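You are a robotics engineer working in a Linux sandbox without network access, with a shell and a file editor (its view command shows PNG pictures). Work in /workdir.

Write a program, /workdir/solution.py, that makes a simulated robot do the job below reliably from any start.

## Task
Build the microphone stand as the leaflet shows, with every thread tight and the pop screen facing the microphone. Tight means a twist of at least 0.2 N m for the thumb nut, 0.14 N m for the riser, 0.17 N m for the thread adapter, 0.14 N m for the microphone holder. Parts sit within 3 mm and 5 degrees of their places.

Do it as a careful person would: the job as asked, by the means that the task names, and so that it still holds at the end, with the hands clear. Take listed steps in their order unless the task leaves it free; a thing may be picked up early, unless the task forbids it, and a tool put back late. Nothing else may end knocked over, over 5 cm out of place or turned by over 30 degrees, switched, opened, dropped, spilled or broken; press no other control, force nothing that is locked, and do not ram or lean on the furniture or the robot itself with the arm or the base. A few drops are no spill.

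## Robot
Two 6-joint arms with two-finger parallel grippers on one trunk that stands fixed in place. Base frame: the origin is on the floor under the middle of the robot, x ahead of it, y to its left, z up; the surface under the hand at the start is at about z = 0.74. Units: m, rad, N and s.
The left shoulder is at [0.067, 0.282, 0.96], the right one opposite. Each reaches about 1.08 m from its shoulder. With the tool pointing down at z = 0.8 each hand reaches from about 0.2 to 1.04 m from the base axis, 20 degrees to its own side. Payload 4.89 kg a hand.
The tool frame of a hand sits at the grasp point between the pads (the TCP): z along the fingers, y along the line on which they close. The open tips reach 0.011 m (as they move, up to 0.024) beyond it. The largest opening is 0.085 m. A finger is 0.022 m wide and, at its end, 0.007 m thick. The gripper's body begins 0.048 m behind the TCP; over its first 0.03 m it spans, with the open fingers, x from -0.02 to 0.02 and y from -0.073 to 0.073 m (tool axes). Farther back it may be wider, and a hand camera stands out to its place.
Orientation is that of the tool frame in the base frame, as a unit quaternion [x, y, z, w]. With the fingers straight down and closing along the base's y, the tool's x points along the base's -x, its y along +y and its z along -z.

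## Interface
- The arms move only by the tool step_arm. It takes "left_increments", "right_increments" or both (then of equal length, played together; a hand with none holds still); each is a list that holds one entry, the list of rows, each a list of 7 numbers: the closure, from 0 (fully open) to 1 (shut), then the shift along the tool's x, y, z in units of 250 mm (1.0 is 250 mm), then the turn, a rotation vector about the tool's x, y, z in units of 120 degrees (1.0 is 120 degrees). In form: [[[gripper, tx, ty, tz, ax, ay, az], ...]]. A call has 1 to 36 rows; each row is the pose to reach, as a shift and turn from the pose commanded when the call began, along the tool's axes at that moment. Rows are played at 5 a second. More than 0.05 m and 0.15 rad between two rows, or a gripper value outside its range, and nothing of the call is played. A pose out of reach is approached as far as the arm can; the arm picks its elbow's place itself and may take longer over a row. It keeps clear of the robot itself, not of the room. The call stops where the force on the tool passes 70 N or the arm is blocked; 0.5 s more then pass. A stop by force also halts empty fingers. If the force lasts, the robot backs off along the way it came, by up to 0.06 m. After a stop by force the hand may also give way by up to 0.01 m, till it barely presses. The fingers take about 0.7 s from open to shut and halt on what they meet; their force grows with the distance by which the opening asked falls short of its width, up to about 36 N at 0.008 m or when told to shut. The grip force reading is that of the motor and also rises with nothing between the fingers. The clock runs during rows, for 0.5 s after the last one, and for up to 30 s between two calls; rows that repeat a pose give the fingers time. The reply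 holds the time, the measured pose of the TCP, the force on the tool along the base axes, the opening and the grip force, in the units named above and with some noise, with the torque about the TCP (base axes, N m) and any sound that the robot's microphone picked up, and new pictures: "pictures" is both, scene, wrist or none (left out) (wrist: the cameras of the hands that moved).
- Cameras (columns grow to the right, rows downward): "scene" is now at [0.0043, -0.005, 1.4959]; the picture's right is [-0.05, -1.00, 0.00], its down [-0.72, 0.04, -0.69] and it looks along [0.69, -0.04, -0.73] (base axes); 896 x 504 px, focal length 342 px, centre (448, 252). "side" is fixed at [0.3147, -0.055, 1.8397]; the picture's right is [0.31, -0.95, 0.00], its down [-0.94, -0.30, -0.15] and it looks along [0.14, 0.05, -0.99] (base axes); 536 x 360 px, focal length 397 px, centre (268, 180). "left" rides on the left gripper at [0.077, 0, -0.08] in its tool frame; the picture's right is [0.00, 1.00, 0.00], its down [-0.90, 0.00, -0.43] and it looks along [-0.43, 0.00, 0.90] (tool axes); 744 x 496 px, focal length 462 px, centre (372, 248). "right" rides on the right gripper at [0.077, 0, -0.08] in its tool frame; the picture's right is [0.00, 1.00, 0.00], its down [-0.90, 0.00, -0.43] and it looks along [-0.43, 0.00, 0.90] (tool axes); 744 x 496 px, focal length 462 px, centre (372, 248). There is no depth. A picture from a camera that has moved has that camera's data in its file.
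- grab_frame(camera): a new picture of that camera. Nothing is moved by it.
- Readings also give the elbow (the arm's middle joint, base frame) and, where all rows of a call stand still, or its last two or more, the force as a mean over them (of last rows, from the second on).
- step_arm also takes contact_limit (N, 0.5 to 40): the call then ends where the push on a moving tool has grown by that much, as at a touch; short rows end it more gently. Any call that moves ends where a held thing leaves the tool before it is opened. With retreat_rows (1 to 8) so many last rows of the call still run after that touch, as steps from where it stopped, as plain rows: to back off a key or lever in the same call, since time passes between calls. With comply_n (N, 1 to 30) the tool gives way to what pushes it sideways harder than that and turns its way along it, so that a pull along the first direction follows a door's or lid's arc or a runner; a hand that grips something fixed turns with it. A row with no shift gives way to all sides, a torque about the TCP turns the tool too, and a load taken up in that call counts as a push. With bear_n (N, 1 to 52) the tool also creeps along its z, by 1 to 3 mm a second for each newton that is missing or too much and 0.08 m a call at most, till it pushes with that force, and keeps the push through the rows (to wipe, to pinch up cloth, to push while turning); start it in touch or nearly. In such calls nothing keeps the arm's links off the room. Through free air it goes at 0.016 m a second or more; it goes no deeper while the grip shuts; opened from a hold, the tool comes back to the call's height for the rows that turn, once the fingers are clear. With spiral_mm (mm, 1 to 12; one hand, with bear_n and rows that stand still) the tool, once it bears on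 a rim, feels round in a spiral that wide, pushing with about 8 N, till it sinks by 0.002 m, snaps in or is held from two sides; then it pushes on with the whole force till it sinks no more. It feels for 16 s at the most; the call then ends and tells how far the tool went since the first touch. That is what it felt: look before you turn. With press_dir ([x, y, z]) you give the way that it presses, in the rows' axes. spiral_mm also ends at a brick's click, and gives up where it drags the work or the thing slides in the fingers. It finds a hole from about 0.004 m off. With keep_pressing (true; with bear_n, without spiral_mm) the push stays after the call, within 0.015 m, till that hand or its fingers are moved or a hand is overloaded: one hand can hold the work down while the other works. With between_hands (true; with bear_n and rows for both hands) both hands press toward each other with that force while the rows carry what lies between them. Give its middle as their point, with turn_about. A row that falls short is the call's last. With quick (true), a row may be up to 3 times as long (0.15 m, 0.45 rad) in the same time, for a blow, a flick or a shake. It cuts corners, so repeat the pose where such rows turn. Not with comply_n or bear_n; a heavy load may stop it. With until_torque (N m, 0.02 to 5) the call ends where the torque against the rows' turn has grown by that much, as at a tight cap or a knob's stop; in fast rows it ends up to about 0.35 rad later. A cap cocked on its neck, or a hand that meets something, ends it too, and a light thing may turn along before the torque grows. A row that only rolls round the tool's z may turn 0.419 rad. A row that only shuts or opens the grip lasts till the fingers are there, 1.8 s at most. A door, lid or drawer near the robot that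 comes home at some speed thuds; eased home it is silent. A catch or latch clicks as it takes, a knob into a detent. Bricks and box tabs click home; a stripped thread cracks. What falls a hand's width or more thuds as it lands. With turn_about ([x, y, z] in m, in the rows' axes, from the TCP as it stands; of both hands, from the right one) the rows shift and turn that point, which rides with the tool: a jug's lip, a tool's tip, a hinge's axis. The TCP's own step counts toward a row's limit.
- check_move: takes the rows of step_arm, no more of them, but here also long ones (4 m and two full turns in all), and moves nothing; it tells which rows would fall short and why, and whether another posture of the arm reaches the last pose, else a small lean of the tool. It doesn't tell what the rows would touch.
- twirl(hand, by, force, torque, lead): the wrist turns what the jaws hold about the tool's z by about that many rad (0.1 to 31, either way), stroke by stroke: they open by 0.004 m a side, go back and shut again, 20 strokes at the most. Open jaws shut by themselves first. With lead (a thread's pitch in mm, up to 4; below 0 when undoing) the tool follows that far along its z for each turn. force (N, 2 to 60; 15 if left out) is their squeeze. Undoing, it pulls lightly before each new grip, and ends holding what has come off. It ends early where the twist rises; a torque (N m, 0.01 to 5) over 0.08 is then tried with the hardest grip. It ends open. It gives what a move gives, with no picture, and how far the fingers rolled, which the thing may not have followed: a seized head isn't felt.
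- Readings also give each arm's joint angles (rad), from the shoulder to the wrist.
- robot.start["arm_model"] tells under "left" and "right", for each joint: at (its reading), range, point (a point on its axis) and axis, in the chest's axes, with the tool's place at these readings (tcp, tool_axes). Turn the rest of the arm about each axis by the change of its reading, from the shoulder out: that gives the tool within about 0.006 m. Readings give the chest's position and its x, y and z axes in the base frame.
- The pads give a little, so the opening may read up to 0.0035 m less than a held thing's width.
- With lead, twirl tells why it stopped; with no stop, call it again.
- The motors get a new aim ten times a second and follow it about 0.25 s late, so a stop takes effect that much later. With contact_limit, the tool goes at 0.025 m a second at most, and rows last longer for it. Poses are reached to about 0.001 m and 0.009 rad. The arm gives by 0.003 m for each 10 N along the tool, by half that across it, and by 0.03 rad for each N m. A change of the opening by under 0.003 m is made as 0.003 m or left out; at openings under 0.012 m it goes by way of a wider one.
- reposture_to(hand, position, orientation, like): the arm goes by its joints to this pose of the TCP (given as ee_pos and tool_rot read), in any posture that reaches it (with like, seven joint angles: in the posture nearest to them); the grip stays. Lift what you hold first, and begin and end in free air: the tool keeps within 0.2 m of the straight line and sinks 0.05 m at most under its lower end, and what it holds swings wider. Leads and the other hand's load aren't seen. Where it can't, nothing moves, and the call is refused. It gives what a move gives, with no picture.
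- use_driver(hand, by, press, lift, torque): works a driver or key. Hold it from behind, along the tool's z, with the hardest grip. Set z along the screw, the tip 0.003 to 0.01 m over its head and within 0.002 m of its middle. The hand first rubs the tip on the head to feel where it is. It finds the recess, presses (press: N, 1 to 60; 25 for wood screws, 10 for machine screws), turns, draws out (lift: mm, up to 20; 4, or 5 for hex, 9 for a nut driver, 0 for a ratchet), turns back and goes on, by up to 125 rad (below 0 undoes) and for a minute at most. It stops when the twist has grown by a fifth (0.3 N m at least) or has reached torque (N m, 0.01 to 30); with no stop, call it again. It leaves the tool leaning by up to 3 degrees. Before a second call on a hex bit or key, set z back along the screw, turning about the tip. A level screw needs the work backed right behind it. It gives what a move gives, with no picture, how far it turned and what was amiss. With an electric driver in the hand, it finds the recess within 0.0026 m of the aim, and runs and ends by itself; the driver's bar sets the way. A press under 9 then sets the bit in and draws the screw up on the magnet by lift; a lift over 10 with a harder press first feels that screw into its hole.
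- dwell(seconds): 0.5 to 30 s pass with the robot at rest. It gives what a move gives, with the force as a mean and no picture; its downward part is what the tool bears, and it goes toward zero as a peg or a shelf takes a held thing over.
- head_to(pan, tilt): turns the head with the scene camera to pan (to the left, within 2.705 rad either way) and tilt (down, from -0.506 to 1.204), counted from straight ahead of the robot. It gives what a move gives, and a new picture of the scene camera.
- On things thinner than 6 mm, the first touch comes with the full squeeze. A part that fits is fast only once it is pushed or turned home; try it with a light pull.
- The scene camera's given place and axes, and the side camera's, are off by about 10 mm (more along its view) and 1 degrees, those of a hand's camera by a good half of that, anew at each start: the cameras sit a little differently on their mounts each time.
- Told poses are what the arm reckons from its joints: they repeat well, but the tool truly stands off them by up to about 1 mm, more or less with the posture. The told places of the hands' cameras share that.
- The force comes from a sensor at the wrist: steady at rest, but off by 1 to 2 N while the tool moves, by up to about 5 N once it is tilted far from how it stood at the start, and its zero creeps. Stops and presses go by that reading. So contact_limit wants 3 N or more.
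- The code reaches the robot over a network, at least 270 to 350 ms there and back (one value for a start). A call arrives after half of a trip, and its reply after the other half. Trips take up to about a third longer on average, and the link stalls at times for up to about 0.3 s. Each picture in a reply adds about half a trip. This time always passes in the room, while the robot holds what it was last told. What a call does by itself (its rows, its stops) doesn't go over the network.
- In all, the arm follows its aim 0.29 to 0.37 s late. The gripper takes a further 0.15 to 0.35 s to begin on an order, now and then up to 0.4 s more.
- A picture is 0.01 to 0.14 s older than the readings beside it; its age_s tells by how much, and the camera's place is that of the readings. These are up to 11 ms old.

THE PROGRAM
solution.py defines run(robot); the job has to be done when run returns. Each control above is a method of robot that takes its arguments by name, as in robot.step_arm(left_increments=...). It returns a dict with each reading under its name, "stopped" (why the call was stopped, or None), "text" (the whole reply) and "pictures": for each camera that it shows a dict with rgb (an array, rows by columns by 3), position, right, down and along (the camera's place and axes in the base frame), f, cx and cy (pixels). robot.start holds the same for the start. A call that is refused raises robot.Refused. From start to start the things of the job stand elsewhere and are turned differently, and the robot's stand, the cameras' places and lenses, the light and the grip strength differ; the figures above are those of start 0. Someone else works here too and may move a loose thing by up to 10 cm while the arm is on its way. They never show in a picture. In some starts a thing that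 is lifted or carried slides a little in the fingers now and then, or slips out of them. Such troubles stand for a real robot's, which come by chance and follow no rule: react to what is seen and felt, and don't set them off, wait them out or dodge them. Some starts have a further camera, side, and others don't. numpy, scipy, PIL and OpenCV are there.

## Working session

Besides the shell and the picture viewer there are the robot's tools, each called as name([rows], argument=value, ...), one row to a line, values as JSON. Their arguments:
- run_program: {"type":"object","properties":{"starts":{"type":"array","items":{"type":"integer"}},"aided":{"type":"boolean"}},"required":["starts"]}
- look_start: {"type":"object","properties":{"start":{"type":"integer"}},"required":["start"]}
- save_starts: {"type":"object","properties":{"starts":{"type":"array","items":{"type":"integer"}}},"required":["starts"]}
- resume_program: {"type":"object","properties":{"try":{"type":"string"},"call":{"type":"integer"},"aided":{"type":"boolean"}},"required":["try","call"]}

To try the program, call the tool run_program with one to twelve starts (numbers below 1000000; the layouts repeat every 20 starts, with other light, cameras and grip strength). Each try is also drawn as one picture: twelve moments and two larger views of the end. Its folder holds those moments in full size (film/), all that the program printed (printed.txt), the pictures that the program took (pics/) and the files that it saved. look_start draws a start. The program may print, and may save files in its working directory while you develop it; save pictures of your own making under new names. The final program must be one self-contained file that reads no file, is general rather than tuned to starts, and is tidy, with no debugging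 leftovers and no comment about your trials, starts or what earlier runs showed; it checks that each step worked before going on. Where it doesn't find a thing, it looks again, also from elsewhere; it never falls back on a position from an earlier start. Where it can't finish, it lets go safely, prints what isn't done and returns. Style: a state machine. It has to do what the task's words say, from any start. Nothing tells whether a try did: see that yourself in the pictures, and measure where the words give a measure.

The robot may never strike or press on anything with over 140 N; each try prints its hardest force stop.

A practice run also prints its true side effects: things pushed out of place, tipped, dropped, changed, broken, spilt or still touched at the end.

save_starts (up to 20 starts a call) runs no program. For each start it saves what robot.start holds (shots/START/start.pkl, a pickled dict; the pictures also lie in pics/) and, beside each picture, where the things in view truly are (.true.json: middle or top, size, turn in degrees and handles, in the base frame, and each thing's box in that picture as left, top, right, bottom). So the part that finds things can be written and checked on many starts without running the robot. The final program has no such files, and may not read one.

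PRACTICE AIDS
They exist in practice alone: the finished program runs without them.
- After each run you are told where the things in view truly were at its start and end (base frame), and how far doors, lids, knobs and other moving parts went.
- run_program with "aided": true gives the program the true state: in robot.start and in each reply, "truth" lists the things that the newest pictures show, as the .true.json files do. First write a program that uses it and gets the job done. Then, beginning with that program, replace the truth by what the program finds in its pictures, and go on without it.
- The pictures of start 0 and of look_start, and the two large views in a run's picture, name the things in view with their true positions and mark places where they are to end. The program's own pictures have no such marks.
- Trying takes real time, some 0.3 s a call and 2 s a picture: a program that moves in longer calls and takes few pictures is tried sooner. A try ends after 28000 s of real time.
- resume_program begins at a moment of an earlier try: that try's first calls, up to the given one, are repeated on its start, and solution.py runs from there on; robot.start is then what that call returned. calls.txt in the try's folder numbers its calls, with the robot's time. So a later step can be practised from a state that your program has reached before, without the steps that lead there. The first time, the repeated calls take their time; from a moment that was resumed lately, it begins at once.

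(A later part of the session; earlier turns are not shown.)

run_program(starts=[0,17,7,9,1,2,3,4,6,8,10,12], aided=true)

```text
start 0: the program ran to its end; ended at 455 s after 127 calls; force stops 0; side effects: none; picture: runs/013_start0/film.png
truly, at the start (base frame, m): stand base middle [0.563, -0.035, 0.771], turned -10.0 degrees; three-armed plate middle [0.712, 0.166, 0.763], turned 179.0 degrees; rubber bush middle [0.581, 0.205, 0.755], turned -2.0 degrees; rubber bush middle [0.592, 0.316, 0.755], turned 163.0 degrees; load washer middle [0.51, 0.255, 0.758], turned -90.0 degrees; rubber bush middle [0.603, 0.136, 0.755], turned 28.0 degrees; rubber bush middle [0.561, 0.164, 0.755], turned -166.0 degrees; load washer middle [0.565, 0.255, 0.758], turned -90.0 degrees; rubber bush middle [0.666, 0.244, 0.755], turned 80.0 degrees; rubber bush middle [0.526, 0.371, 0.75], turned -173.0 degrees; load washer middle [0.62, 0.255, 0.758], turned -90.0 degrees; blue collar middle [0.518, -0.279, 0.758], turned -90.0 degrees; grey microphone middle [0.502, -0.379, 0.798], turned 1.0 degrees; blue windscreen middle [0.721, -0.333, 0.771], turned -173.0 degrees; pop screen middle [0.698, -0.25, 0.865], turned -90.0 degrees; thumb nut middle [0.675, 0.316, 0.756], turned -91.0 degrees
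truly, at the end (base frame, m): stand base middle [0.563, -0.035, 0.771], turned -10.0 degrees; three-armed plate middle [0.712, 0.166, 0.763], turned 179.0 degrees; rubber bush middle [0.581, 0.205, 0.755], turned -2.0 degrees; rubber bush middle [0.592, 0.316, 0.755], turned 163.0 degrees; load washer middle [0.51, 0.255, 0.758], turned -90.0 degrees; rubber bush middle [0.603, 0.136, 0.755], turned 28.0 degrees; rubber bush middle [0.561, 0.164, 0.755], turned -166.0 degrees; load washer middle [0.565, 0.255, 0.758], turned -90.0 degrees; rubber bush middle [0.666, 0.244, 0.755], turned 80.0 degrees; rubber bush middle [0.526, 0.371, 0.75], turned -173.0 degrees; load washer middle [0.62, 0.255, 0.758], turned -90.0 degrees; blue collar middle [0.518, -0.279, 0.758], turned -90.0 degrees; grey microphone middle [0.502, -0.379, 0.798], turned 1.0 degrees; blue windscreen middle [0.721, -0.333, 0.771], turned -173.0 degrees; pop screen middle [0.553, -0.094, 0.876], turned -10.0 degrees; thumb nut middle [0.675, 0.316, 0.756], turned -91.0 degrees
the stand is built

start 17: the program ran to its end; ended at 511 s after 146 calls; force stops 0; side effects: none; picture: runs/013_start17/film.png
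truly, at the start (base frame, m): stand base middle [0.434, -0.02, 0.771], turned 18.0 degrees; three-armed plate middle [0.617, 0.128, 0.763], turned -10.0 degrees; rubber bush middle [0.416, 0.156, 0.755], turned -10.0 degrees; rubber bush middle [0.577, 0.283, 0.755], turned 136.0 degrees; load washer middle [0.41, 0.255, 0.758], turned -90.0 degrees; rubber bush middle [0.441, 0.39, 0.746], turned -159.0 degrees; rubber bush middle [0.465, 0.19, 0.755], turned -90.0 degrees; load washer middle [0.465, 0.255, 0.758], turned -90.0 degrees; rubber bush middle [0.427, 0.196, 0.755], turned -117.0 degrees; rubber bush middle [0.505, 0.176, 0.755], turned -34.0 degrees; load washer middle [0.52, 0.255, 0.758], turned -90.0 degrees; blue collar middle [0.426, -0.292, 0.758], turned -84.0 degrees; grey microphone middle [0.519, -0.355, 0.798], turned -160.0 degrees; blue windscreen middle [0.452, -0.393, 0.771], turned -64.0 degrees; pop screen middle [0.601, -0.242, 0.865], turned -84.0 degrees; thumb nut middle [0.499, 0.131, 0.756], turned -166.0 degrees
truly, at the end (base frame, m): stand base middle [0.434, -0.02, 0.771], turned 18.0 degrees; three-armed plate middle [0.617, 0.128, 0.763], turned -10.0 degrees; rubber bush middle [0.416, 0.156, 0.755], turned -10.0 degrees; rubber bush middle [0.577, 0.283, 0.755], turned 136.0 degrees; load washer middle [0.41, 0.255, 0.758], turned -90.0 degrees; rubber bush middle [0.441, 0.39, 0.746], turned -159.0 degrees; rubber bush middle [0.465, 0.19, 0.755], turned -90.0 degrees; load washer middle [0.465, 0.255, 0.758], turned -90.0 degrees; rubber bush middle [0.427, 0.196, 0.755], turned -117.0 degrees; rubber bush middle [0.505, 0.176, 0.755], turned -34.0 degrees; load washer middle [0.52, 0.255, 0.758], turned -90.0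 degrees; blue collar middle [0.426, -0.292, 0.758], turned -84.0 degrees; grey microphone middle [0.519, -0.355, 0.798], turned -160.0 degrees; blue windscreen middle [0.452, -0.393, 0.771], turned -64.0 degrees; pop screen middle [0.452, -0.077, 0.876], turned 17.0 degrees; thumb nut middle [0.499, 0.131, 0.756], turned -166.0 degrees
pick: the pop screen has slipped out of the fingers
the stand is built

start 7: the program ran to its end; ended at 354 s after 91 calls; force stops 0; side effects: none; picture: runs/013_start7/film.png
truly, at the start (base frame, m): stand base middle [0.572, -0.049, 0.771], turned -19.0 degrees; three-armed plate middle [0.626, 0.203, 0.763], turned -77.0 degrees; rubber bush middle [0.41, 0.135, 0.755], turned -90.0 degrees; rubber bush middle [0.41, 0.19, 0.755], turned -90.0 degrees; load washer middle [0.41, 0.255, 0.758], turned -90.0 degrees; rubber bush middle [0.577, 0.326, 0.755], turned -99.0 degrees; rubber bush middle [0.504, 0.213, 0.755], turned -81.0 degrees; load washer middle [0.465, 0.255, 0.758], turned -90.0 degrees; rubber bush middle [0.52, 0.135, 0.755], turned -90.0 degrees; rubber bush middle [0.448, 0.309, 0.755], turned -145.0 degrees; load washer middle [0.52, 0.255, 0.758], turned -90.0 degrees; blue collar middle [0.411, -0.294, 0.758], turned -91.0 degrees; grey microphone middle [0.539, -0.328, 0.798], turned -32.0 degrees; blue windscreen middle [0.459, -0.385, 0.771], turned -125.0 degrees; pop screen middle [0.591, -0.268, 0.865], turned -91.0 degrees; thumb nut middle [0.41, 0.376, 0.747], turned 153.0 degrees
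truly, at the end (base frame, m): stand base middle [0.572, -0.049, 0.771], turned -19.0 degrees; three-armed plate middle [0.581, -0.059, 0.786], turned -139.0 degrees; rubber bush middle [0.607, -0.09, 0.766], turned 55.0 degrees; rubber bush middle [0.589, 0.002, 0.766], turned -176.0 degrees; load washer middle [0.41, 0.255, 0.758], turned -90.0 degrees; rubber bush middle [0.607, -0.09, 0.784], turned 18.0 degrees; rubber bush middle [0.519, -0.06, 0.784], turned -56.0 degrees; load washer middle [0.465, 0.255, 0.758], turned -90.0 degrees; rubber bush middle [0.518, -0.06, 0.766], turned -66.0 degrees; rubber bush middle [0.589, 0.002, 0.784], turned 91.0 degrees; load washer middle [0.52, 0.255, 0.758], turned -90.0 degrees; blue collar middle [0.411, -0.294, 0.758], turned -91.0 degrees; grey microphone middle [0.539, -0.328, 0.798], turned -32.0 degrees; blue windscreen middle [0.459, -0.385, 0.771], turned -125.0 degrees; pop screen middle [0.591, -0.268, 0.865], turned -91.0 degrees; thumb nut middle [0.41, 0.376, 0.747], turned 153.0 degrees
the stand is built

start 9: the program ran to its end; ended at 363 s after 93 calls; force stops 0; side effects: none; picture: runs/013_start9/film.png
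truly, at the start (base frame, m): stand base middle [0.721, -0.031, 0.771], turned 17.0 degrees; three-armed plate middle [0.898, 0.23, 0.77], turned -90.0 degrees; rubber bush middle [0.874, 0.386, 0.746], turned -169.0 degrees; rubber bush middle [0.75, 0.152, 0.755], turned -25.0 degrees; load washer middle [0.71, 0.255, 0.758], turned -90.0 degrees; rubber bush middle [0.877, 0.324, 0.755], turned 89.0 degrees; rubber bush middle [0.753, 0.202, 0.755], turned -56.0 degrees; load washer middle [0.765, 0.255, 0.758], turned -90.0 degrees; rubber bush middle [0.863, 0.134, 0.755], turned 126.0 degrees; rubber bush middle [0.815, 0.211, 0.755], turned 88.0 degrees; load washer middle [0.82, 0.255, 0.758], turned -90.0 degrees; blue collar middle [0.72, -0.28, 0.758], turned -90.0 degrees; grey microphone middle [0.795, -0.28, 0.798], turned -90.0 degrees; blue windscreen middle [0.912, -0.349, 0.771], turned -81.0 degrees; pop screen middle [0.9, -0.25, 0.865], turned -90.0 degrees; thumb nut middle [0.8, 0.383, 0.747], turned 144.0 degrees
truly, at the end (base frame, m): stand base middle [0.721, -0.031, 0.771], turned 17.0 degrees; three-armed plate middle [0.733, -0.034, 0.786], turned -103.0 degrees; rubber bush middle [0.683, -0.071, 0.784], turned 162.0 degrees; rubber bush middle [0.773, -0.044, 0.784], turned -157.0 degrees; load washer middle [0.71, 0.255, 0.758], turned -90.0 degrees; rubber bush middle [0.773, -0.044, 0.766], turned -106.0 degrees; rubber bush middle [0.705, 0.021, 0.784], turned -84.0 degrees; load washer middle [0.765, 0.255, 0.758], turned -90.0 degrees; rubber bush middle [0.705, 0.021, 0.766], turned 82.0 degrees; rubber bush middle [0.684, -0.071, 0.766], turned -167.0 degrees; load washer middle [0.82, 0.255, 0.758], turned -90.0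 degrees; blue collar middle [0.72, -0.28, 0.758], turned -90.0 degrees; grey microphone middle [0.795, -0.28, 0.798], turned -90.0 degrees; blue windscreen middle [0.912, -0.349, 0.771], turned -81.0 degrees; pop screen middle [0.9, -0.25, 0.865], turned -90.0 degrees; thumb nut middle [0.8, 0.383, 0.747], turned 144.0 degrees
the stand is built

start 1: the program ran to its end; ended at 302 s after 70 calls; force stops 0; side effects: none; picture: runs/013_start1/film.png
truly, at the start (base frame, m): stand base middle [0.708, -0.034, 0.771], turned -162.0 degrees; three-armed plate middle [0.807, 0.261, 0.766], turned 177.0 degrees; rubber bush middle [0.558, 0.134, 0.755], turned -90.0 degrees; rubber bush middle [0.671, 0.204, 0.755], turned 88.0 degrees; load washer middle [0.558, 0.254, 0.758], turned -90.0 degrees; rubber bush middle [0.63, 0.195, 0.755], turned 51.0 degrees; rubber bush middle [0.701, 0.317, 0.755], turned -121.0 degrees; load washer middle [0.613, 0.254, 0.758], turned -90.0 degrees; rubber bush middle [0.691, 0.389, 0.746], turned -73.0 degrees; rubber bush middle [0.72, 0.134, 0.755], turned -136.0 degrees; load washer middle [0.668, 0.254, 0.758], turned -90.0 degrees; blue collar middle [0.57, -0.28, 0.758], turned -90.0 degrees; grey microphone middle [0.645, -0.28, 0.798], turned -90.0 degrees; blue windscreen middle [0.601, -0.373, 0.771], turned -130.0 degrees; pop screen middle [0.75, -0.25, 0.865], turned -90.0 degrees; thumb nut middle [0.559, 0.175, 0.757], turned -162.0 degrees
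truly, at the end (base frame, m): stand base middle [0.708, -0.034, 0.771], turned -162.0 degrees; three-armed plate middle [0.807, 0.261, 0.766], turned 177.0 degrees; rubber bush middle [0.558, 0.134, 0.755], turned -90.0 degrees; rubber bush middle [0.671, 0.204, 0.755], turned 88.0 degrees; load washer middle [0.558, 0.254, 0.758], turned -90.0 degrees; rubber bush middle [0.63, 0.195, 0.755], turned 51.0 degrees; rubber bush middle [0.701, 0.317, 0.755], turned -121.0 degrees; load washer middle [0.613, 0.254, 0.758], turned -88.0 degrees; rubber bush middle [0.691, 0.389, 0.746], turned -73.0 degrees; rubber bush middle [0.72, 0.134, 0.755], turned -136.0 degrees; load washer middle [0.668, 0.254, 0.758], turned -69.0 degrees; blue collar middle [0.57, -0.28, 0.758], turned -90.0 degrees; grey microphone middle [0.645, -0.28, 0.798], turned -90.0 degrees; blue windscreen middle [0.601, -0.373, 0.771], turned -130.0 degrees; pop screen middle [0.75, -0.25, 0.865], turned -90.0 degrees; thumb nut middle [0.559, 0.175, 0.757], turned -162.0 degrees
mount: dropped
mount: there is no place for the washer
mount: there is no place for the washer
mount: there is no place for the washer
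mount: there is no place for the washer
mount: there is no place for the washer
mount: there is no place for the washer
mount: there is no place for the washer
mount: there is no place for the washer
mount: there is no place for the washer
mount: there is no place for the washer
mount: there is no place for the washer
finish: there is no place for the washer
not mounted: washer, bush, bush, bush, plate, bush, bush, bush, washer, washer, nut, nut, nut, riser, collar, adapter, holder, microphone, windscreen, pop screen

start 2: the program ran to its end; ended at 297 s after 70 calls; force stops 0; side effects: none; picture: runs/013_start2/film.png
truly, at the start (base frame, m): stand base middle [0.635, -0.029, 0.771], turned 97.0 degrees; three-armed plate middle [0.714, 0.206, 0.768], turned -79.0 degrees; rubber bush middle [0.51, 0.135, 0.755], turned -90.0 degrees; rubber bush middle [0.506, 0.368, 0.751], turned 99.0 degrees; load washer middle [0.51, 0.255, 0.758], turned -90.0 degrees; rubber bush middle [0.55, 0.158, 0.755], turned -34.0 degrees; rubber bush middle [0.609, 0.297, 0.755], turned 153.0 degrees; load washer middle [0.565, 0.255, 0.758], turned -90.0 degrees; rubber bush middle [0.62, 0.135, 0.755], turned -90.0 degrees; rubber bush middle [0.554, 0.329, 0.755], turned -56.0 degrees; load washer middle [0.62, 0.255, 0.758], turned -90.0 degrees; blue collar middle [0.527, -0.293, 0.758], turned -88.0 degrees; grey microphone middle [0.602, -0.291, 0.798], turned -88.0 degrees; blue windscreen middle [0.577, -0.375, 0.771], turned -55.0 degrees; pop screen middle [0.706, -0.257, 0.865], turned -88.0 degrees; thumb nut middle [0.58, 0.39, 0.747], turned -36.0 degrees
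truly, at the end (base frame, m): stand base middle [0.635, -0.029, 0.771], turned 97.0 degrees; three-armed plate middle [0.714, 0.206, 0.768], turned -79.0 degrees; rubber bush middle [0.51, 0.135, 0.755], turned -90.0 degrees; rubber bush middle [0.506, 0.368, 0.751], turned 99.0 degrees; load washer middle [0.51, 0.255, 0.758], turned -89.0 degrees; rubber bush middle [0.55, 0.158, 0.755], turned -34.0 degrees; rubber bush middle [0.609, 0.297, 0.755], turned 153.0 degrees; load washer middle [0.565, 0.255, 0.758], turned -90.0 degrees; rubber bush middle [0.62, 0.135, 0.755], turned -90.0 degrees; rubber bush middle [0.554, 0.329, 0.755], turned -56.0 degrees; load washer middle [0.619, 0.263, 0.758], turned -88.0 degrees; blue collar middle [0.527, -0.293, 0.758], turned -88.0 degrees; grey microphone middle [0.602, -0.291, 0.798], turned -88.0 degrees; blue windscreen middle [0.577, -0.375, 0.771], turned -55.0 degrees; pop screen middle [0.706, -0.257, 0.865], turned -88.0 degrees; thumb nut middle [0.58, 0.39, 0.747], turned -36.0 degrees
mount: dropped
mount: there is no place for the washer
mount: there is no place for the washer
mount: there is no place for the washer
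mount: there is no place for the washer
mount: there is no place for the washer
mount: there is no place for the washer
mount: there is no place for the washer
mount: there is no place for the washer
mount: there is no place for the washer
mount: there is no place for the washer
mount: there is no place for the washer
finish: there is no place for the washer
not mounted: washer, bush, bush, bush, plate, bush, bush, bush, washer, washer, nut, nut, nut, riser, collar, adapter, holder, microphone, windscreen, pop screen

start 3: the program ran to its end; ended at 802 s after 219 calls; force stops 0; side effects: none; picture: runs/013_start3/film.png
truly, at the start (base frame, m): stand base middle [0.59, 0.056, 0.771], turned 83.0 degrees; three-armed plate middle [0.636, 0.241, 0.763], turned 66.0 degrees; rubber bush middle [0.46, 0.235, 0.755], turned -90.0 degrees; rubber bush middle [0.46, 0.29, 0.755], turned -90.0 degrees; load washer middle [0.46, 0.355, 0.758], turned -90.0 degrees; rubber bush middle [0.515, 0.235, 0.755], turned -90.0 degrees; rubber bush middle [0.521, 0.309, 0.755], turned 18.0 degrees; load washer middle [0.515, 0.355, 0.758], turned -90.0 degrees; rubber bush middle [0.643, 0.453, 0.755], turned -93.0 degrees; rubber bush middle [0.454, 0.487, 0.746], turned -91.0 degrees; load washer middle [0.57, 0.355, 0.758], turned -90.0 degrees; blue collar middle [0.47, -0.18, 0.758], turned -90.0 degrees; grey microphone middle [0.479, -0.271, 0.798], turned -98.0 degrees; blue windscreen middle [0.569, -0.28, 0.771], turned 88.0 degrees; pop screen middle [0.65, -0.15, 0.865], turned -90.0 degrees; thumb nut middle [0.526, 0.407, 0.756], turned -54.0 degrees
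truly, at the end (base frame, m): stand base middle [0.59, 0.056, 0.771], turned 83.0 degrees; three-armed plate middle [0.636, 0.241, 0.763], turned 66.0 degrees; rubber bush middle [0.46, 0.235, 0.755], turned -90.0 degrees; rubber bush middle [0.46, 0.29, 0.755], turned -90.0 degrees; load washer middle [0.46, 0.354, 0.758], turned -96.0 degrees; rubber bush middle [0.515, 0.235, 0.755], turned -90.0 degrees; rubber bush middle [0.521, 0.309, 0.755], turned 18.0 degrees; load washer middle [0.511, 0.358, 0.759], turned -112.0 degrees; rubber bush middle [0.643, 0.453, 0.755], turned -93.0 degrees; rubber bush middle [0.454, 0.487, 0.746], turned -91.0 degrees; load washer middle [0.57, 0.355, 0.758], turned -90.0 degrees; blue collar middle [0.47, -0.18, 0.758], turned -90.0 degrees; grey microphone middle [0.479, -0.271, 0.798], turned -98.0 degrees; blue windscreen middle [0.571, -0.378, 0.762], turned 42.0 degrees; pop screen middle [0.65, -0.15, 0.865], turned -90.0 degrees; thumb nut middle [0.526, 0.407, 0.756], turned -54.0 degrees
mount: dropped
mount: the nut has slipped out of the fingers
mount: dropped
mount: dropped
mount: dropped
mount: there is no place for the washer
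mount: there is no place for the washer
mount: there is no place for the washer
mount: there is no place for the washer
mount: there is no place for the washer
mount: there is no place for the washer
mount: there is no place for the washer
mount: there is no place for the washer
mount: there is no place for the washer
mount: there is no place for the washer
mount: there is no place for the washer
finish: there is no place for the washer
not mounted: washer, riser, windscreen, nut, bush, bush, bush, plate, bush, bush, bush, washer, washer, nut, nut, collar, adapter, holder, microphone, pop screen

start 4: the program ran to its end; ended at 589 s after 152 calls; force stops 0; side effects: none; picture: runs/013_start4/film.png
truly, at the start (base frame, m): stand base middle [0.645, -0.023, 0.771], turned 105.0 degrees; three-armed plate middle [0.811, 0.2, 0.763], turned -79.0 degrees; rubber bush middle [0.639, 0.339, 0.755], turned -100.0 degrees; rubber bush middle [0.659, 0.388, 0.746], turned 73.0 degrees; load washer middle [0.61, 0.255, 0.758], turned -90.0 degrees; rubber bush middle [0.704, 0.304, 0.755], turned -55.0 degrees; rubber bush middle [0.649, 0.175, 0.755], turned -126.0 degrees; load washer middle [0.665, 0.255, 0.758], turned -90.0 degrees; rubber bush middle [0.72, 0.135, 0.755], turned -90.0 degrees; rubber bush middle [0.72, 0.19, 0.755], turned -90.0 degrees; load washer middle [0.72, 0.255, 0.758], turned -90.0 degrees; blue collar middle [0.628, -0.286, 0.758], turned -92.0 degrees; grey microphone middle [0.597, -0.368, 0.798], turned -122.0 degrees; blue windscreen middle [0.663, -0.362, 0.771], turned 91.0 degrees; pop screen middle [0.809, -0.263, 0.865], turned -92.0 degrees; thumb nut middle [0.6, 0.203, 0.756], turned -99.0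 degrees
truly, at the end (base frame, m): stand base middle [0.645, -0.023, 0.771], turned 105.0 degrees; three-armed plate middle [0.963, 0.281, 0.754], turned -75.0 degrees; rubber bush middle [0.639, 0.339, 0.755], turned -100.0 degrees; rubber bush middle [0.659, 0.388, 0.746], turned 73.0 degrees; load washer middle [0.61, 0.255, 0.758], turned -90.0 degrees; rubber bush middle [0.704, 0.304, 0.755], turned -55.0 degrees; rubber bush middle [0.649, 0.175, 0.755], turned -126.0 degrees; load washer middle [0.665, 0.255, 0.758], turned -90.0 degrees; rubber bush middle [0.72, 0.135, 0.755], turned -90.0 degrees; rubber bush middle [0.779, 0.23, 0.755], turned -83.0 degrees; load washer middle [0.72, 0.255, 0.758], turned -90.0 degrees; blue collar middle [0.628, -0.286, 0.758], turned -92.0 degrees; grey microphone middle [0.556, -0.49, 0.789], turned -137.0 degrees; blue windscreen middle [0.663, -0.362, 0.771], turned 91.0 degrees; pop screen middle [0.809, -0.263, 0.865], turned -92.0 degrees; thumb nut middle [0.6, 0.203, 0.756], turned -99.0 degrees
mount: dropped
mount: dropped
mount: dropped
mount: dropped
not mounted: bush, adapter, microphone, plate, bush, bush, bush, bush, bush, washer, washer, washer, nut, nut, nut, riser, collar, holder, windscreen, pop screen

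start 6: the program ran to its end; ended at 315 s after 71 calls; force stops 0; side effects: none; picture: runs/013_start6/film.png
truly, at the start (base frame, m): stand base middle [0.657, -0.034, 0.771], turned -101.0 degrees; three-armed plate middle [0.798, 0.23, 0.77], turned -90.0 degrees; rubber bush middle [0.734, 0.144, 0.755], turned -19.0 degrees; rubber bush middle [0.61, 0.19, 0.755], turned -90.0 degrees; load washer middle [0.61, 0.255, 0.758], turned -90.0 degrees; rubber bush middle [0.665, 0.135, 0.755], turned -90.0 degrees; rubber bush middle [0.762, 0.33, 0.755], turned 21.0 degrees; load washer middle [0.665, 0.255, 0.758], turned -90.0 degrees; rubber bush middle [0.676, 0.18, 0.755], turned 58.0 degrees; rubber bush middle [0.72, 0.19, 0.755], turned -90.0 degrees; load washer middle [0.72, 0.255, 0.758], turned -90.0 degrees; blue collar middle [0.617, -0.301, 0.758], turned -87.0 degrees; grey microphone middle [0.668, -0.384, 0.798], turned 144.0 degrees; blue windscreen middle [0.777, -0.368, 0.771], turned 144.0 degrees; pop screen middle [0.796, -0.261, 0.865], turned -87.0 degrees; thumb nut middle [0.642, 0.382, 0.747], turned -84.0 degrees
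truly, at the end (base frame, m): stand base middle [0.657, -0.034, 0.771], turned -101.0 degrees; three-armed plate middle [0.798, 0.23, 0.77], turned -90.0 degrees; rubber bush middle [0.734, 0.144, 0.755], turned -19.0 degrees; rubber bush middle [0.61, 0.19, 0.755], turned -90.0 degrees; load washer middle [0.61, 0.255, 0.758], turned -90.0 degrees; rubber bush middle [0.665, 0.135, 0.755], turned -90.0 degrees; rubber bush middle [0.762, 0.33, 0.755], turned 21.0 degrees; load washer middle [0.665, 0.255, 0.758], turned -90.0 degrees; rubber bush middle [0.676, 0.18, 0.755], turned 58.0 degrees; rubber bush middle [0.72, 0.19, 0.755], turned -90.0 degrees; load washer middle [0.72, 0.255, 0.758], turned -90.0 degrees; blue collar middle [0.617, -0.3, 0.758], turned -86.0 degrees; grey microphone middle [0.668, -0.384, 0.798], turned 144.0 degrees; blue windscreen middle [0.777, -0.368, 0.771], turned 144.0 degrees; pop screen middle [0.796, -0.261, 0.865], turned -87.0 degrees; thumb nut middle [0.642, 0.382, 0.747], turned -84.0 degrees
mount: dropped
mount: there is no place for the collar
mount: there is no place for the collar
mount: there is no place for the collar
mount: there is no place for the collar
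mount: there is no place for the collar
mount: there is no place for the collar
mount: there is no place for the collar
mount: there is no place for the collar
mount: there is no place for the collar
mount: there is no place for the collar
mount: there is no place for the collar
finish: there is no place for the collar
not mounted: collar, bush, bush, bush, plate, bush, bush, bush, washer, washer, washer, nut, nut, nut, riser, adapter, holder, microphone, windscreen, pop screen

start 8: the program ran to its end; ended at 592 s after 166 calls; force stops 0; side effects: none; picture: runs/013_start8/film.png
truly, at the start (base frame, m): stand base middle [0.5, 0.01, 0.771], turned 90.0 degrees; three-armed plate middle [0.717, 0.319, 0.76], turned -19.0 degrees; rubber bush middle [0.46, 0.185, 0.755], turned -90.0 degrees; rubber bush middle [0.615, 0.284, 0.755], turned -148.0 degrees; load washer middle [0.46, 0.305, 0.758], turned -90.0 degrees; rubber bush middle [0.561, 0.437, 0.746], turned -141.0 degrees; rubber bush middle [0.515, 0.24, 0.755], turned -90.0 degrees; load washer middle [0.515, 0.305, 0.758], turned -90.0 degrees; rubber bush middle [0.57, 0.185, 0.755], turned -90.0 degrees; rubber bush middle [0.57, 0.24, 0.755], turned -90.0 degrees; load washer middle [0.57, 0.305, 0.758], turned -90.0 degrees; blue collar middle [0.476, -0.232, 0.758], turned -87.0 degrees; grey microphone middle [0.521, -0.298, 0.798], turned -115.0 degrees; blue windscreen middle [0.591, -0.327, 0.771], turned 28.0 degrees; pop screen middle [0.654, -0.194, 0.865], turned -87.0 degrees; thumb nut middle [0.46, 0.37, 0.756], turned -90.0 degrees
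truly, at the end (base frame, m): stand base middle [0.5, 0.01, 0.771], turned 90.0 degrees; three-armed plate middle [0.811, 0.322, 0.754], turned -30.0 degrees; rubber bush middle [0.46, 0.185, 0.755], turned -90.0 degrees; rubber bush middle [0.615, 0.284, 0.755], turned -148.0 degrees; load washer middle [0.46, 0.305, 0.758], turned -90.0 degrees; rubber bush middle [0.561, 0.437, 0.746], turned -141.0 degrees; rubber bush middle [0.515, 0.24, 0.755], turned -90.0 degrees; load washer middle [0.515, 0.305, 0.758], turned -90.0 degrees; rubber bush middle [0.649, 0.084, 0.746], turned -101.0 degrees; rubber bush middle [0.57, 0.24, 0.755], turned -90.0 degrees; load washer middle [0.57, 0.305, 0.758], turned -90.0 degrees; blue collar middle [0.476, -0.232, 0.758], turned -87.0 degrees; grey microphone middle [0.523, -0.438, 0.789], turned -131.0 degrees; blue windscreen middle [0.671, -0.426, 0.762], turned 5.0 degrees; pop screen middle [0.654, -0.194, 0.865], turned -87.0 degrees; thumb nut middle [0.46, 0.37, 0.756], turned -90.0 degrees
mount: dropped
mount: dropped
mount: the plate has slipped out of the fingers
mount: dropped
mount: dropped
not mounted: windscreen, bush, plate, microphone, bush, bush, bush, bush, bush, washer, washer, washer, nut, nut, nut, riser, collar, adapter, holder, pop screen

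start 10: the program ran to its end; ended at 748 s after 196 calls; force stops 0; side effects: none; picture: runs/013_start10/film.png
truly, at the start (base frame, m): stand base middle [0.561, -0.035, 0.771], turned 125.0 degrees; three-armed plate middle [0.698, 0.23, 0.77], turned -90.0 degrees; rubber bush middle [0.503, 0.155, 0.755], turned -171.0 degrees; rubber bush middle [0.582, 0.195, 0.755], turned -102.0 degrees; load washer middle [0.51, 0.255, 0.758], turned -90.0 degrees; rubber bush middle [0.565, 0.135, 0.755], turned -90.0 degrees; rubber bush middle [0.673, 0.14, 0.755], turned -163.0 degrees; load washer middle [0.565, 0.255, 0.758], turned -90.0 degrees; rubber bush middle [0.62, 0.135, 0.755], turned -90.0 degrees; rubber bush middle [0.551, 0.325, 0.755], turned -178.0 degrees; load washer middle [0.62, 0.255, 0.758], turned -90.0 degrees; blue collar middle [0.513, -0.306, 0.758], turned -86.0 degrees; grey microphone middle [0.67, -0.362, 0.798], turned 101.0 degrees; blue windscreen middle [0.59, -0.394, 0.771], turned 39.0 degrees; pop screen middle [0.69, -0.263, 0.865], turned -86.0 degrees; thumb nut middle [0.554, 0.372, 0.749], turned 72.0 degrees
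truly, at the end (base frame, m): stand base middle [0.561, -0.035, 0.771], turned 125.0 degrees; three-armed plate middle [0.698, 0.23, 0.77], turned -90.0 degrees; rubber bush middle [0.503, 0.155, 0.755], turned -171.0 degrees; rubber bush middle [0.582, 0.195, 0.755], turned -102.0 degrees; load washer middle [0.51, 0.255, 0.758], turned -90.0 degrees; rubber bush middle [0.565, 0.135, 0.755], turned -90.0 degrees; rubber bush middle [0.673, 0.14, 0.755], turned -163.0 degrees; load washer middle [0.565, 0.255, 0.758], turned -90.0 degrees; rubber bush middle [0.62, 0.135, 0.755], turned -90.0 degrees; rubber bush middle [0.551, 0.325, 0.755], turned -178.0 degrees; load washer middle [0.62, 0.255, 0.758], turned -90.0 degrees; blue collar middle [0.513, -0.307, 0.758], turned -80.0 degrees; grey microphone middle [0.689, -0.502, 0.789], turned 56.0 degrees; blue windscreen middle [0.59, -0.394, 0.771], turned 39.0 degrees; pop screen middle [0.69, -0.263, 0.865], turned -86.0 degrees; thumb nut middle [0.554, 0.372, 0.749], turned 72.0 degrees
pick: the riser isn't where it was seen
mount: dropped
mount: dropped
mount: dropped
mount: there is no place for the collar
mount: there is no place for the collar
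mount: there is no place for the collar
mount: there is no place for the collar
mount: there is no place for the collar
mount: there is no place for the collar
mount: there is no place for the collar
mount: there is no place for the collar
mount: there is no place for the collar
mount: there is no place for the collar
mount: there is no place for the collar
finish: there is no place for the collar
not mounted: collar, adapter, riser, bush, bush, bush, plate, bush, bush, bush, washer, washer, washer, nut, nut, nut, holder, microphone, windscreen, pop screen

start 12: the program ran to its end; ended at 561 s after 152 calls; force stops 0; side effects: none; picture: runs/013_start12/film.png
truly, at the start (base frame, m): stand base middle [0.562, -0.033, 0.771], turned 115.0 degrees; three-armed plate middle [0.644, 0.162, 0.763], turned 112.0 degrees; rubber bush middle [0.472, 0.199, 0.755], turned -119.0 degrees; rubber bush middle [0.595, 0.384, 0.746], turned 1.0 degrees; load washer middle [0.46, 0.255, 0.758], turned -90.0 degrees; rubber bush middle [0.637, 0.383, 0.746], turned -115.0 degrees; rubber bush middle [0.49, 0.324, 0.755], turned 75.0 degrees; load washer middle [0.515, 0.255, 0.758], turned -90.0 degrees; rubber bush middle [0.453, 0.291, 0.755], turned -174.0 degrees; rubber bush middle [0.508, 0.149, 0.755], turned 88.0 degrees; load washer middle [0.57, 0.255, 0.758], turned -90.0 degrees; blue collar middle [0.478, -0.28, 0.758], turned -90.0 degrees; grey microphone middle [0.538, -0.336, 0.798], turned 146.0 degrees; blue windscreen middle [0.614, -0.381, 0.771], turned 149.0 degrees; pop screen middle [0.658, -0.251, 0.865], turned -90.0 degrees; thumb nut middle [0.468, 0.388, 0.747], turned 69.0 degrees
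truly, at the end (base frame, m): stand base middle [0.562, -0.033, 0.771], turned 115.0 degrees; three-armed plate middle [0.644, 0.162, 0.763], turned 112.0 degrees; rubber bush middle [0.472, 0.199, 0.755], turned -119.0 degrees; rubber bush middle [0.595, 0.384, 0.746], turned 1.0 degrees; load washer middle [0.46, 0.255, 0.758], turned -90.0 degrees; rubber bush middle [0.637, 0.383, 0.746], turned -115.0 degrees; rubber bush middle [0.49, 0.324, 0.755], turned 75.0 degrees; load washer middle [0.515, 0.255, 0.758], turned -90.0 degrees; rubber bush middle [0.453, 0.291, 0.755], turned -174.0 degrees; rubber bush middle [0.508, 0.149, 0.755], turned 88.0 degrees; load washer middle [0.57, 0.255, 0.758], turned -90.0 degrees; blue collar middle [0.478, -0.28, 0.758], turned -90.0 degrees; grey microphone middle [0.482, -0.497, 0.789], turned 129.0 degrees; blue windscreen middle [0.615, -0.481, 0.762], turned 120.0 degrees; pop screen middle [0.658, -0.251, 0.865], turned -90.0 degrees; thumb nut middle [0.648, 0.308, 0.756], turned 129.0 degrees
mount: dropped
mount: dropped
mount: dropped
mount: dropped
not mounted: microphone, nut, holder, windscreen, bush, bush, bush, plate, bush, bush, bush, washer, washer, washer, nut, nut, riser, collar, adapter, pop screen
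```

```bash
cd /workdir; for s in 0 17; do echo "=== $s"; grep -E 'STEADY|seek|LEAN|!!|lean \[|feel True|MOUNT|END' runs/013_start$s/log.txt | cut -c1-110; done; for s in 7 9; do grep -A9 'MOUNT.*bush' runs/013_start$s/log.txt | grep -E 'load|grip|feel True' | cut -c1-130; grep -A3 'PICK.*bush' runs/013_start$s/log.txt | grep grip | cut -c1-30 | tr '\n' ' '; done
```

```text
=== 0
#28 t130 MOUNT r 0:pop screen 
   lean [ 1.5 -1.6  2.9] TRUE [-1.7 -3.8 -0.3] tilt 2
#33 t145 STEADY r 0:pop screen 
   lean [-0.1  0.   0.1] TRUE [-0.3  0.4 -0.5] tilt 0
   LEAN [-0.  -0.   0.1] 0.74 TRUE [-0.3  0.4 -0.5] tilt 0
#54 t218 MOUNT r 0:pop screen 
   feel True [ 0.2  0.2 15.7] [ 0.1 -0.4  0.1] gap 6
   seek 2.0 [ -0.1  -0.3 -16. ] [ 0.1 -0.4 -0.3] 
   lean [-0.2 -0.  -0.1] TRUE [ 0.1  0.3 -0.3] tilt 0
   LEAN [-0.1 -0.   0. ] 0.75 TRUE [ 0.1  0.3 -0.3] tilt 0
#68 t260 MOUNT r 0:pop screen 
   feel True [-0.2 -0.5 14.9] [-0.1 -0.1  0.8] gap 6
   seek 2.0 [  0.4   0.4 -16. ] [-0.5 -0.5  2.4] 
   lean [-1.  -0.3 -0. ] TRUE [ 0.1  2.2 -0.3] tilt 1
   lean [-1.1 -0.1 -0.2] TRUE [ 0.1  2.5 -0.1] tilt 1
#76 t287 STEADY r 0:pop screen 
   lean [-0.1 -0.   0.1] TRUE [-0.4  0.3 -0.5] tilt 0
   LEAN [-0.  -0.1  0.2] 0.74 TRUE [-0.4  0.3 -0.5] tilt 0
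#96 t357 MOUNT r 0:pop screen 
   lean [-0. -2. -0.] TRUE [-5.   1.5 -0.2] tilt 2
#101 t370 STEADY r 0:pop screen 
   lean [-0.1  0.3  0.1] TRUE [ 0.8  0.3 -0.4] tilt 0
   LEAN [-0.   0.3  0.1] 0.73 TRUE [ 0.8  0.3 -0.4] tilt 0
#121 t435 MOUNT r 0:pop screen 
   lean [-0.1 -0.   0. ] TRUE [ 0.   0.5 -0.2] tilt 0
END t455 1
=== 17
#28 t128 MOUNT r 0:pop screen 
   lean [-0.1  1.7  0.6] TRUE [ 3.5  1.  -0. ] tilt 2
#33 t145 STEADY r 0:pop screen 
   lean [-0.1 -2.  -1.4] TRUE [-5.  -0.9  0.1] tilt 2
#46 t187 STEADY r 0:pop screen 
   lean [-0.2 -0.1 -0. ] TRUE [-0.8 -0.   0.2] tilt 0
   LEAN [-0. -0. -0.] 0.71 TRUE [-0.8 -0.   0.2] tilt 0
!! #66 TROUBLE in pick: the pop screen has slipped out of the fingers
   lean [-0.2 -0.  -1. ] TRUE [-0.5 -0.2 -0. ] tilt 0
   LEAN [ 0.1 -0.  -0.9] 0.76 TRUE [-0.5 -0.2 -0. ] tilt 0
#75 t281 MOUNT r 0:pop screen 
   feel True [-0.7 -0.1 15.9] [ 0.3 -0.1  0.5] gap 6
   seek 2.0 [  0.7   0.  -15.9] [-0.1 -0.3  0.6] 
   lean [ 1.   2.2 -0.2] TRUE [ 4.5 -1.2  0. ] tilt 3
#82 t302 STEADY r 0:pop screen 
   lean [-0.2 -2.1 -1. ] TRUE [-4.7 -0.9  0.1] tilt 2
#95 t344 STEADY r 0:pop screen 
   lean [-0.2  2.1  0.5] TRUE [3.2 0.9 0.2] tilt 2
#108 t390 STEADY r 0:pop screen 
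   lean [-0.2 -0.1 -0. ] TRUE [-0.6  0.   0.1] tilt 0
   LEAN [-0.  -0.1 -0. ] 0.73 TRUE [-0.6  0.   0.1] tilt 0
#128 t460 MOUNT r 0:pop screen 
   lean [ 0.   0.1 -0.4] TRUE [-0.6 -0.1  0.1] tilt 0
   LEAN [ 0.2  0.1 -0.4] 0.87 TRUE [-0.6 -0.1  0.1] tilt 0
#140 t492 MOUNT r 0:pop screen 
   lean [ 0.   0.  -0.1] TRUE [-0.2  0.1  0.1] tilt 0
END t510 1
   load [0.1 0.2 0.1] tilt [-0.  0.  0.] m 0.77  at [-0.4  0.2 27.7] TRUE [ 0.2 -1.   0.2]
   load [ 0.1 -0.1  0.1] tilt [-0.  0.  0.] m 0.8  at [ 0.2 -0.1 27.8] TRUE [ 0.9  0.2 -0. ]
   load [0.  0.  0.2] tilt [-0.  0.  0.] m 0.81  at [-0.2  0.  27.9] TRUE [-0.3  0.3 -0.2]
   load [-0.3  0.   0.2] tilt [-0.  0.  0.] m 0.8  at [-0.2  0.  27.8] TRUE [ 0.6 -0.5 -0.4]
   load [-0.   0.   0.1] tilt [-0.  0.  0.] m 0.79  at [ 0.4  0.  27. ] TRUE [ 0.5  0.2 -0.3]
   load [-0.1  0.   0.1] tilt [-0. -0. -0.] m 0.82  at [-0.4  0.  27.6] TRUE [-0.2 -0.  -0.1]
   grip 18.5 20.8 8.2 [ 0.7 -0    load [-0.1  0.2  0.1] tilt [ 0. -0.  0.] m 0.74  at [-0.5  0.2 28. ] TRUE [ 1.2  0.1 -0.5]
   load [-0.1  0.1  0.1] tilt [ 0.  0. -0.] m 0.68  at [ 0.1  0.1 27.4] TRUE [ 0.2  0.2 -0.6]
   load [-0.3  0.   0.1] tilt [-0. -0. -0.] m 0.74  at [-0.1  0.  27.7] TRUE [ 0.6 -1.1 -0.6]
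   load [-0.3  0.   0.2] tilt [ 0.  0. -0.] m 0.65  at [ 0.   0.  28.2] TRUE [ 0.7  0.  -0.2]
   load [-0.2  0.1  0.2] tilt [-0. -0. -0.] m 0.64  at [-0.6  0.1 27.9] TRUE [ 0.6  0.4 -0.1]
   load [-0.4  0.2  0.1] tilt [-0.  0.  0.] m 0.73  at [ 0.2  0.2 28.7] TRUE [ 0.5 -0.7 -0.5]
```

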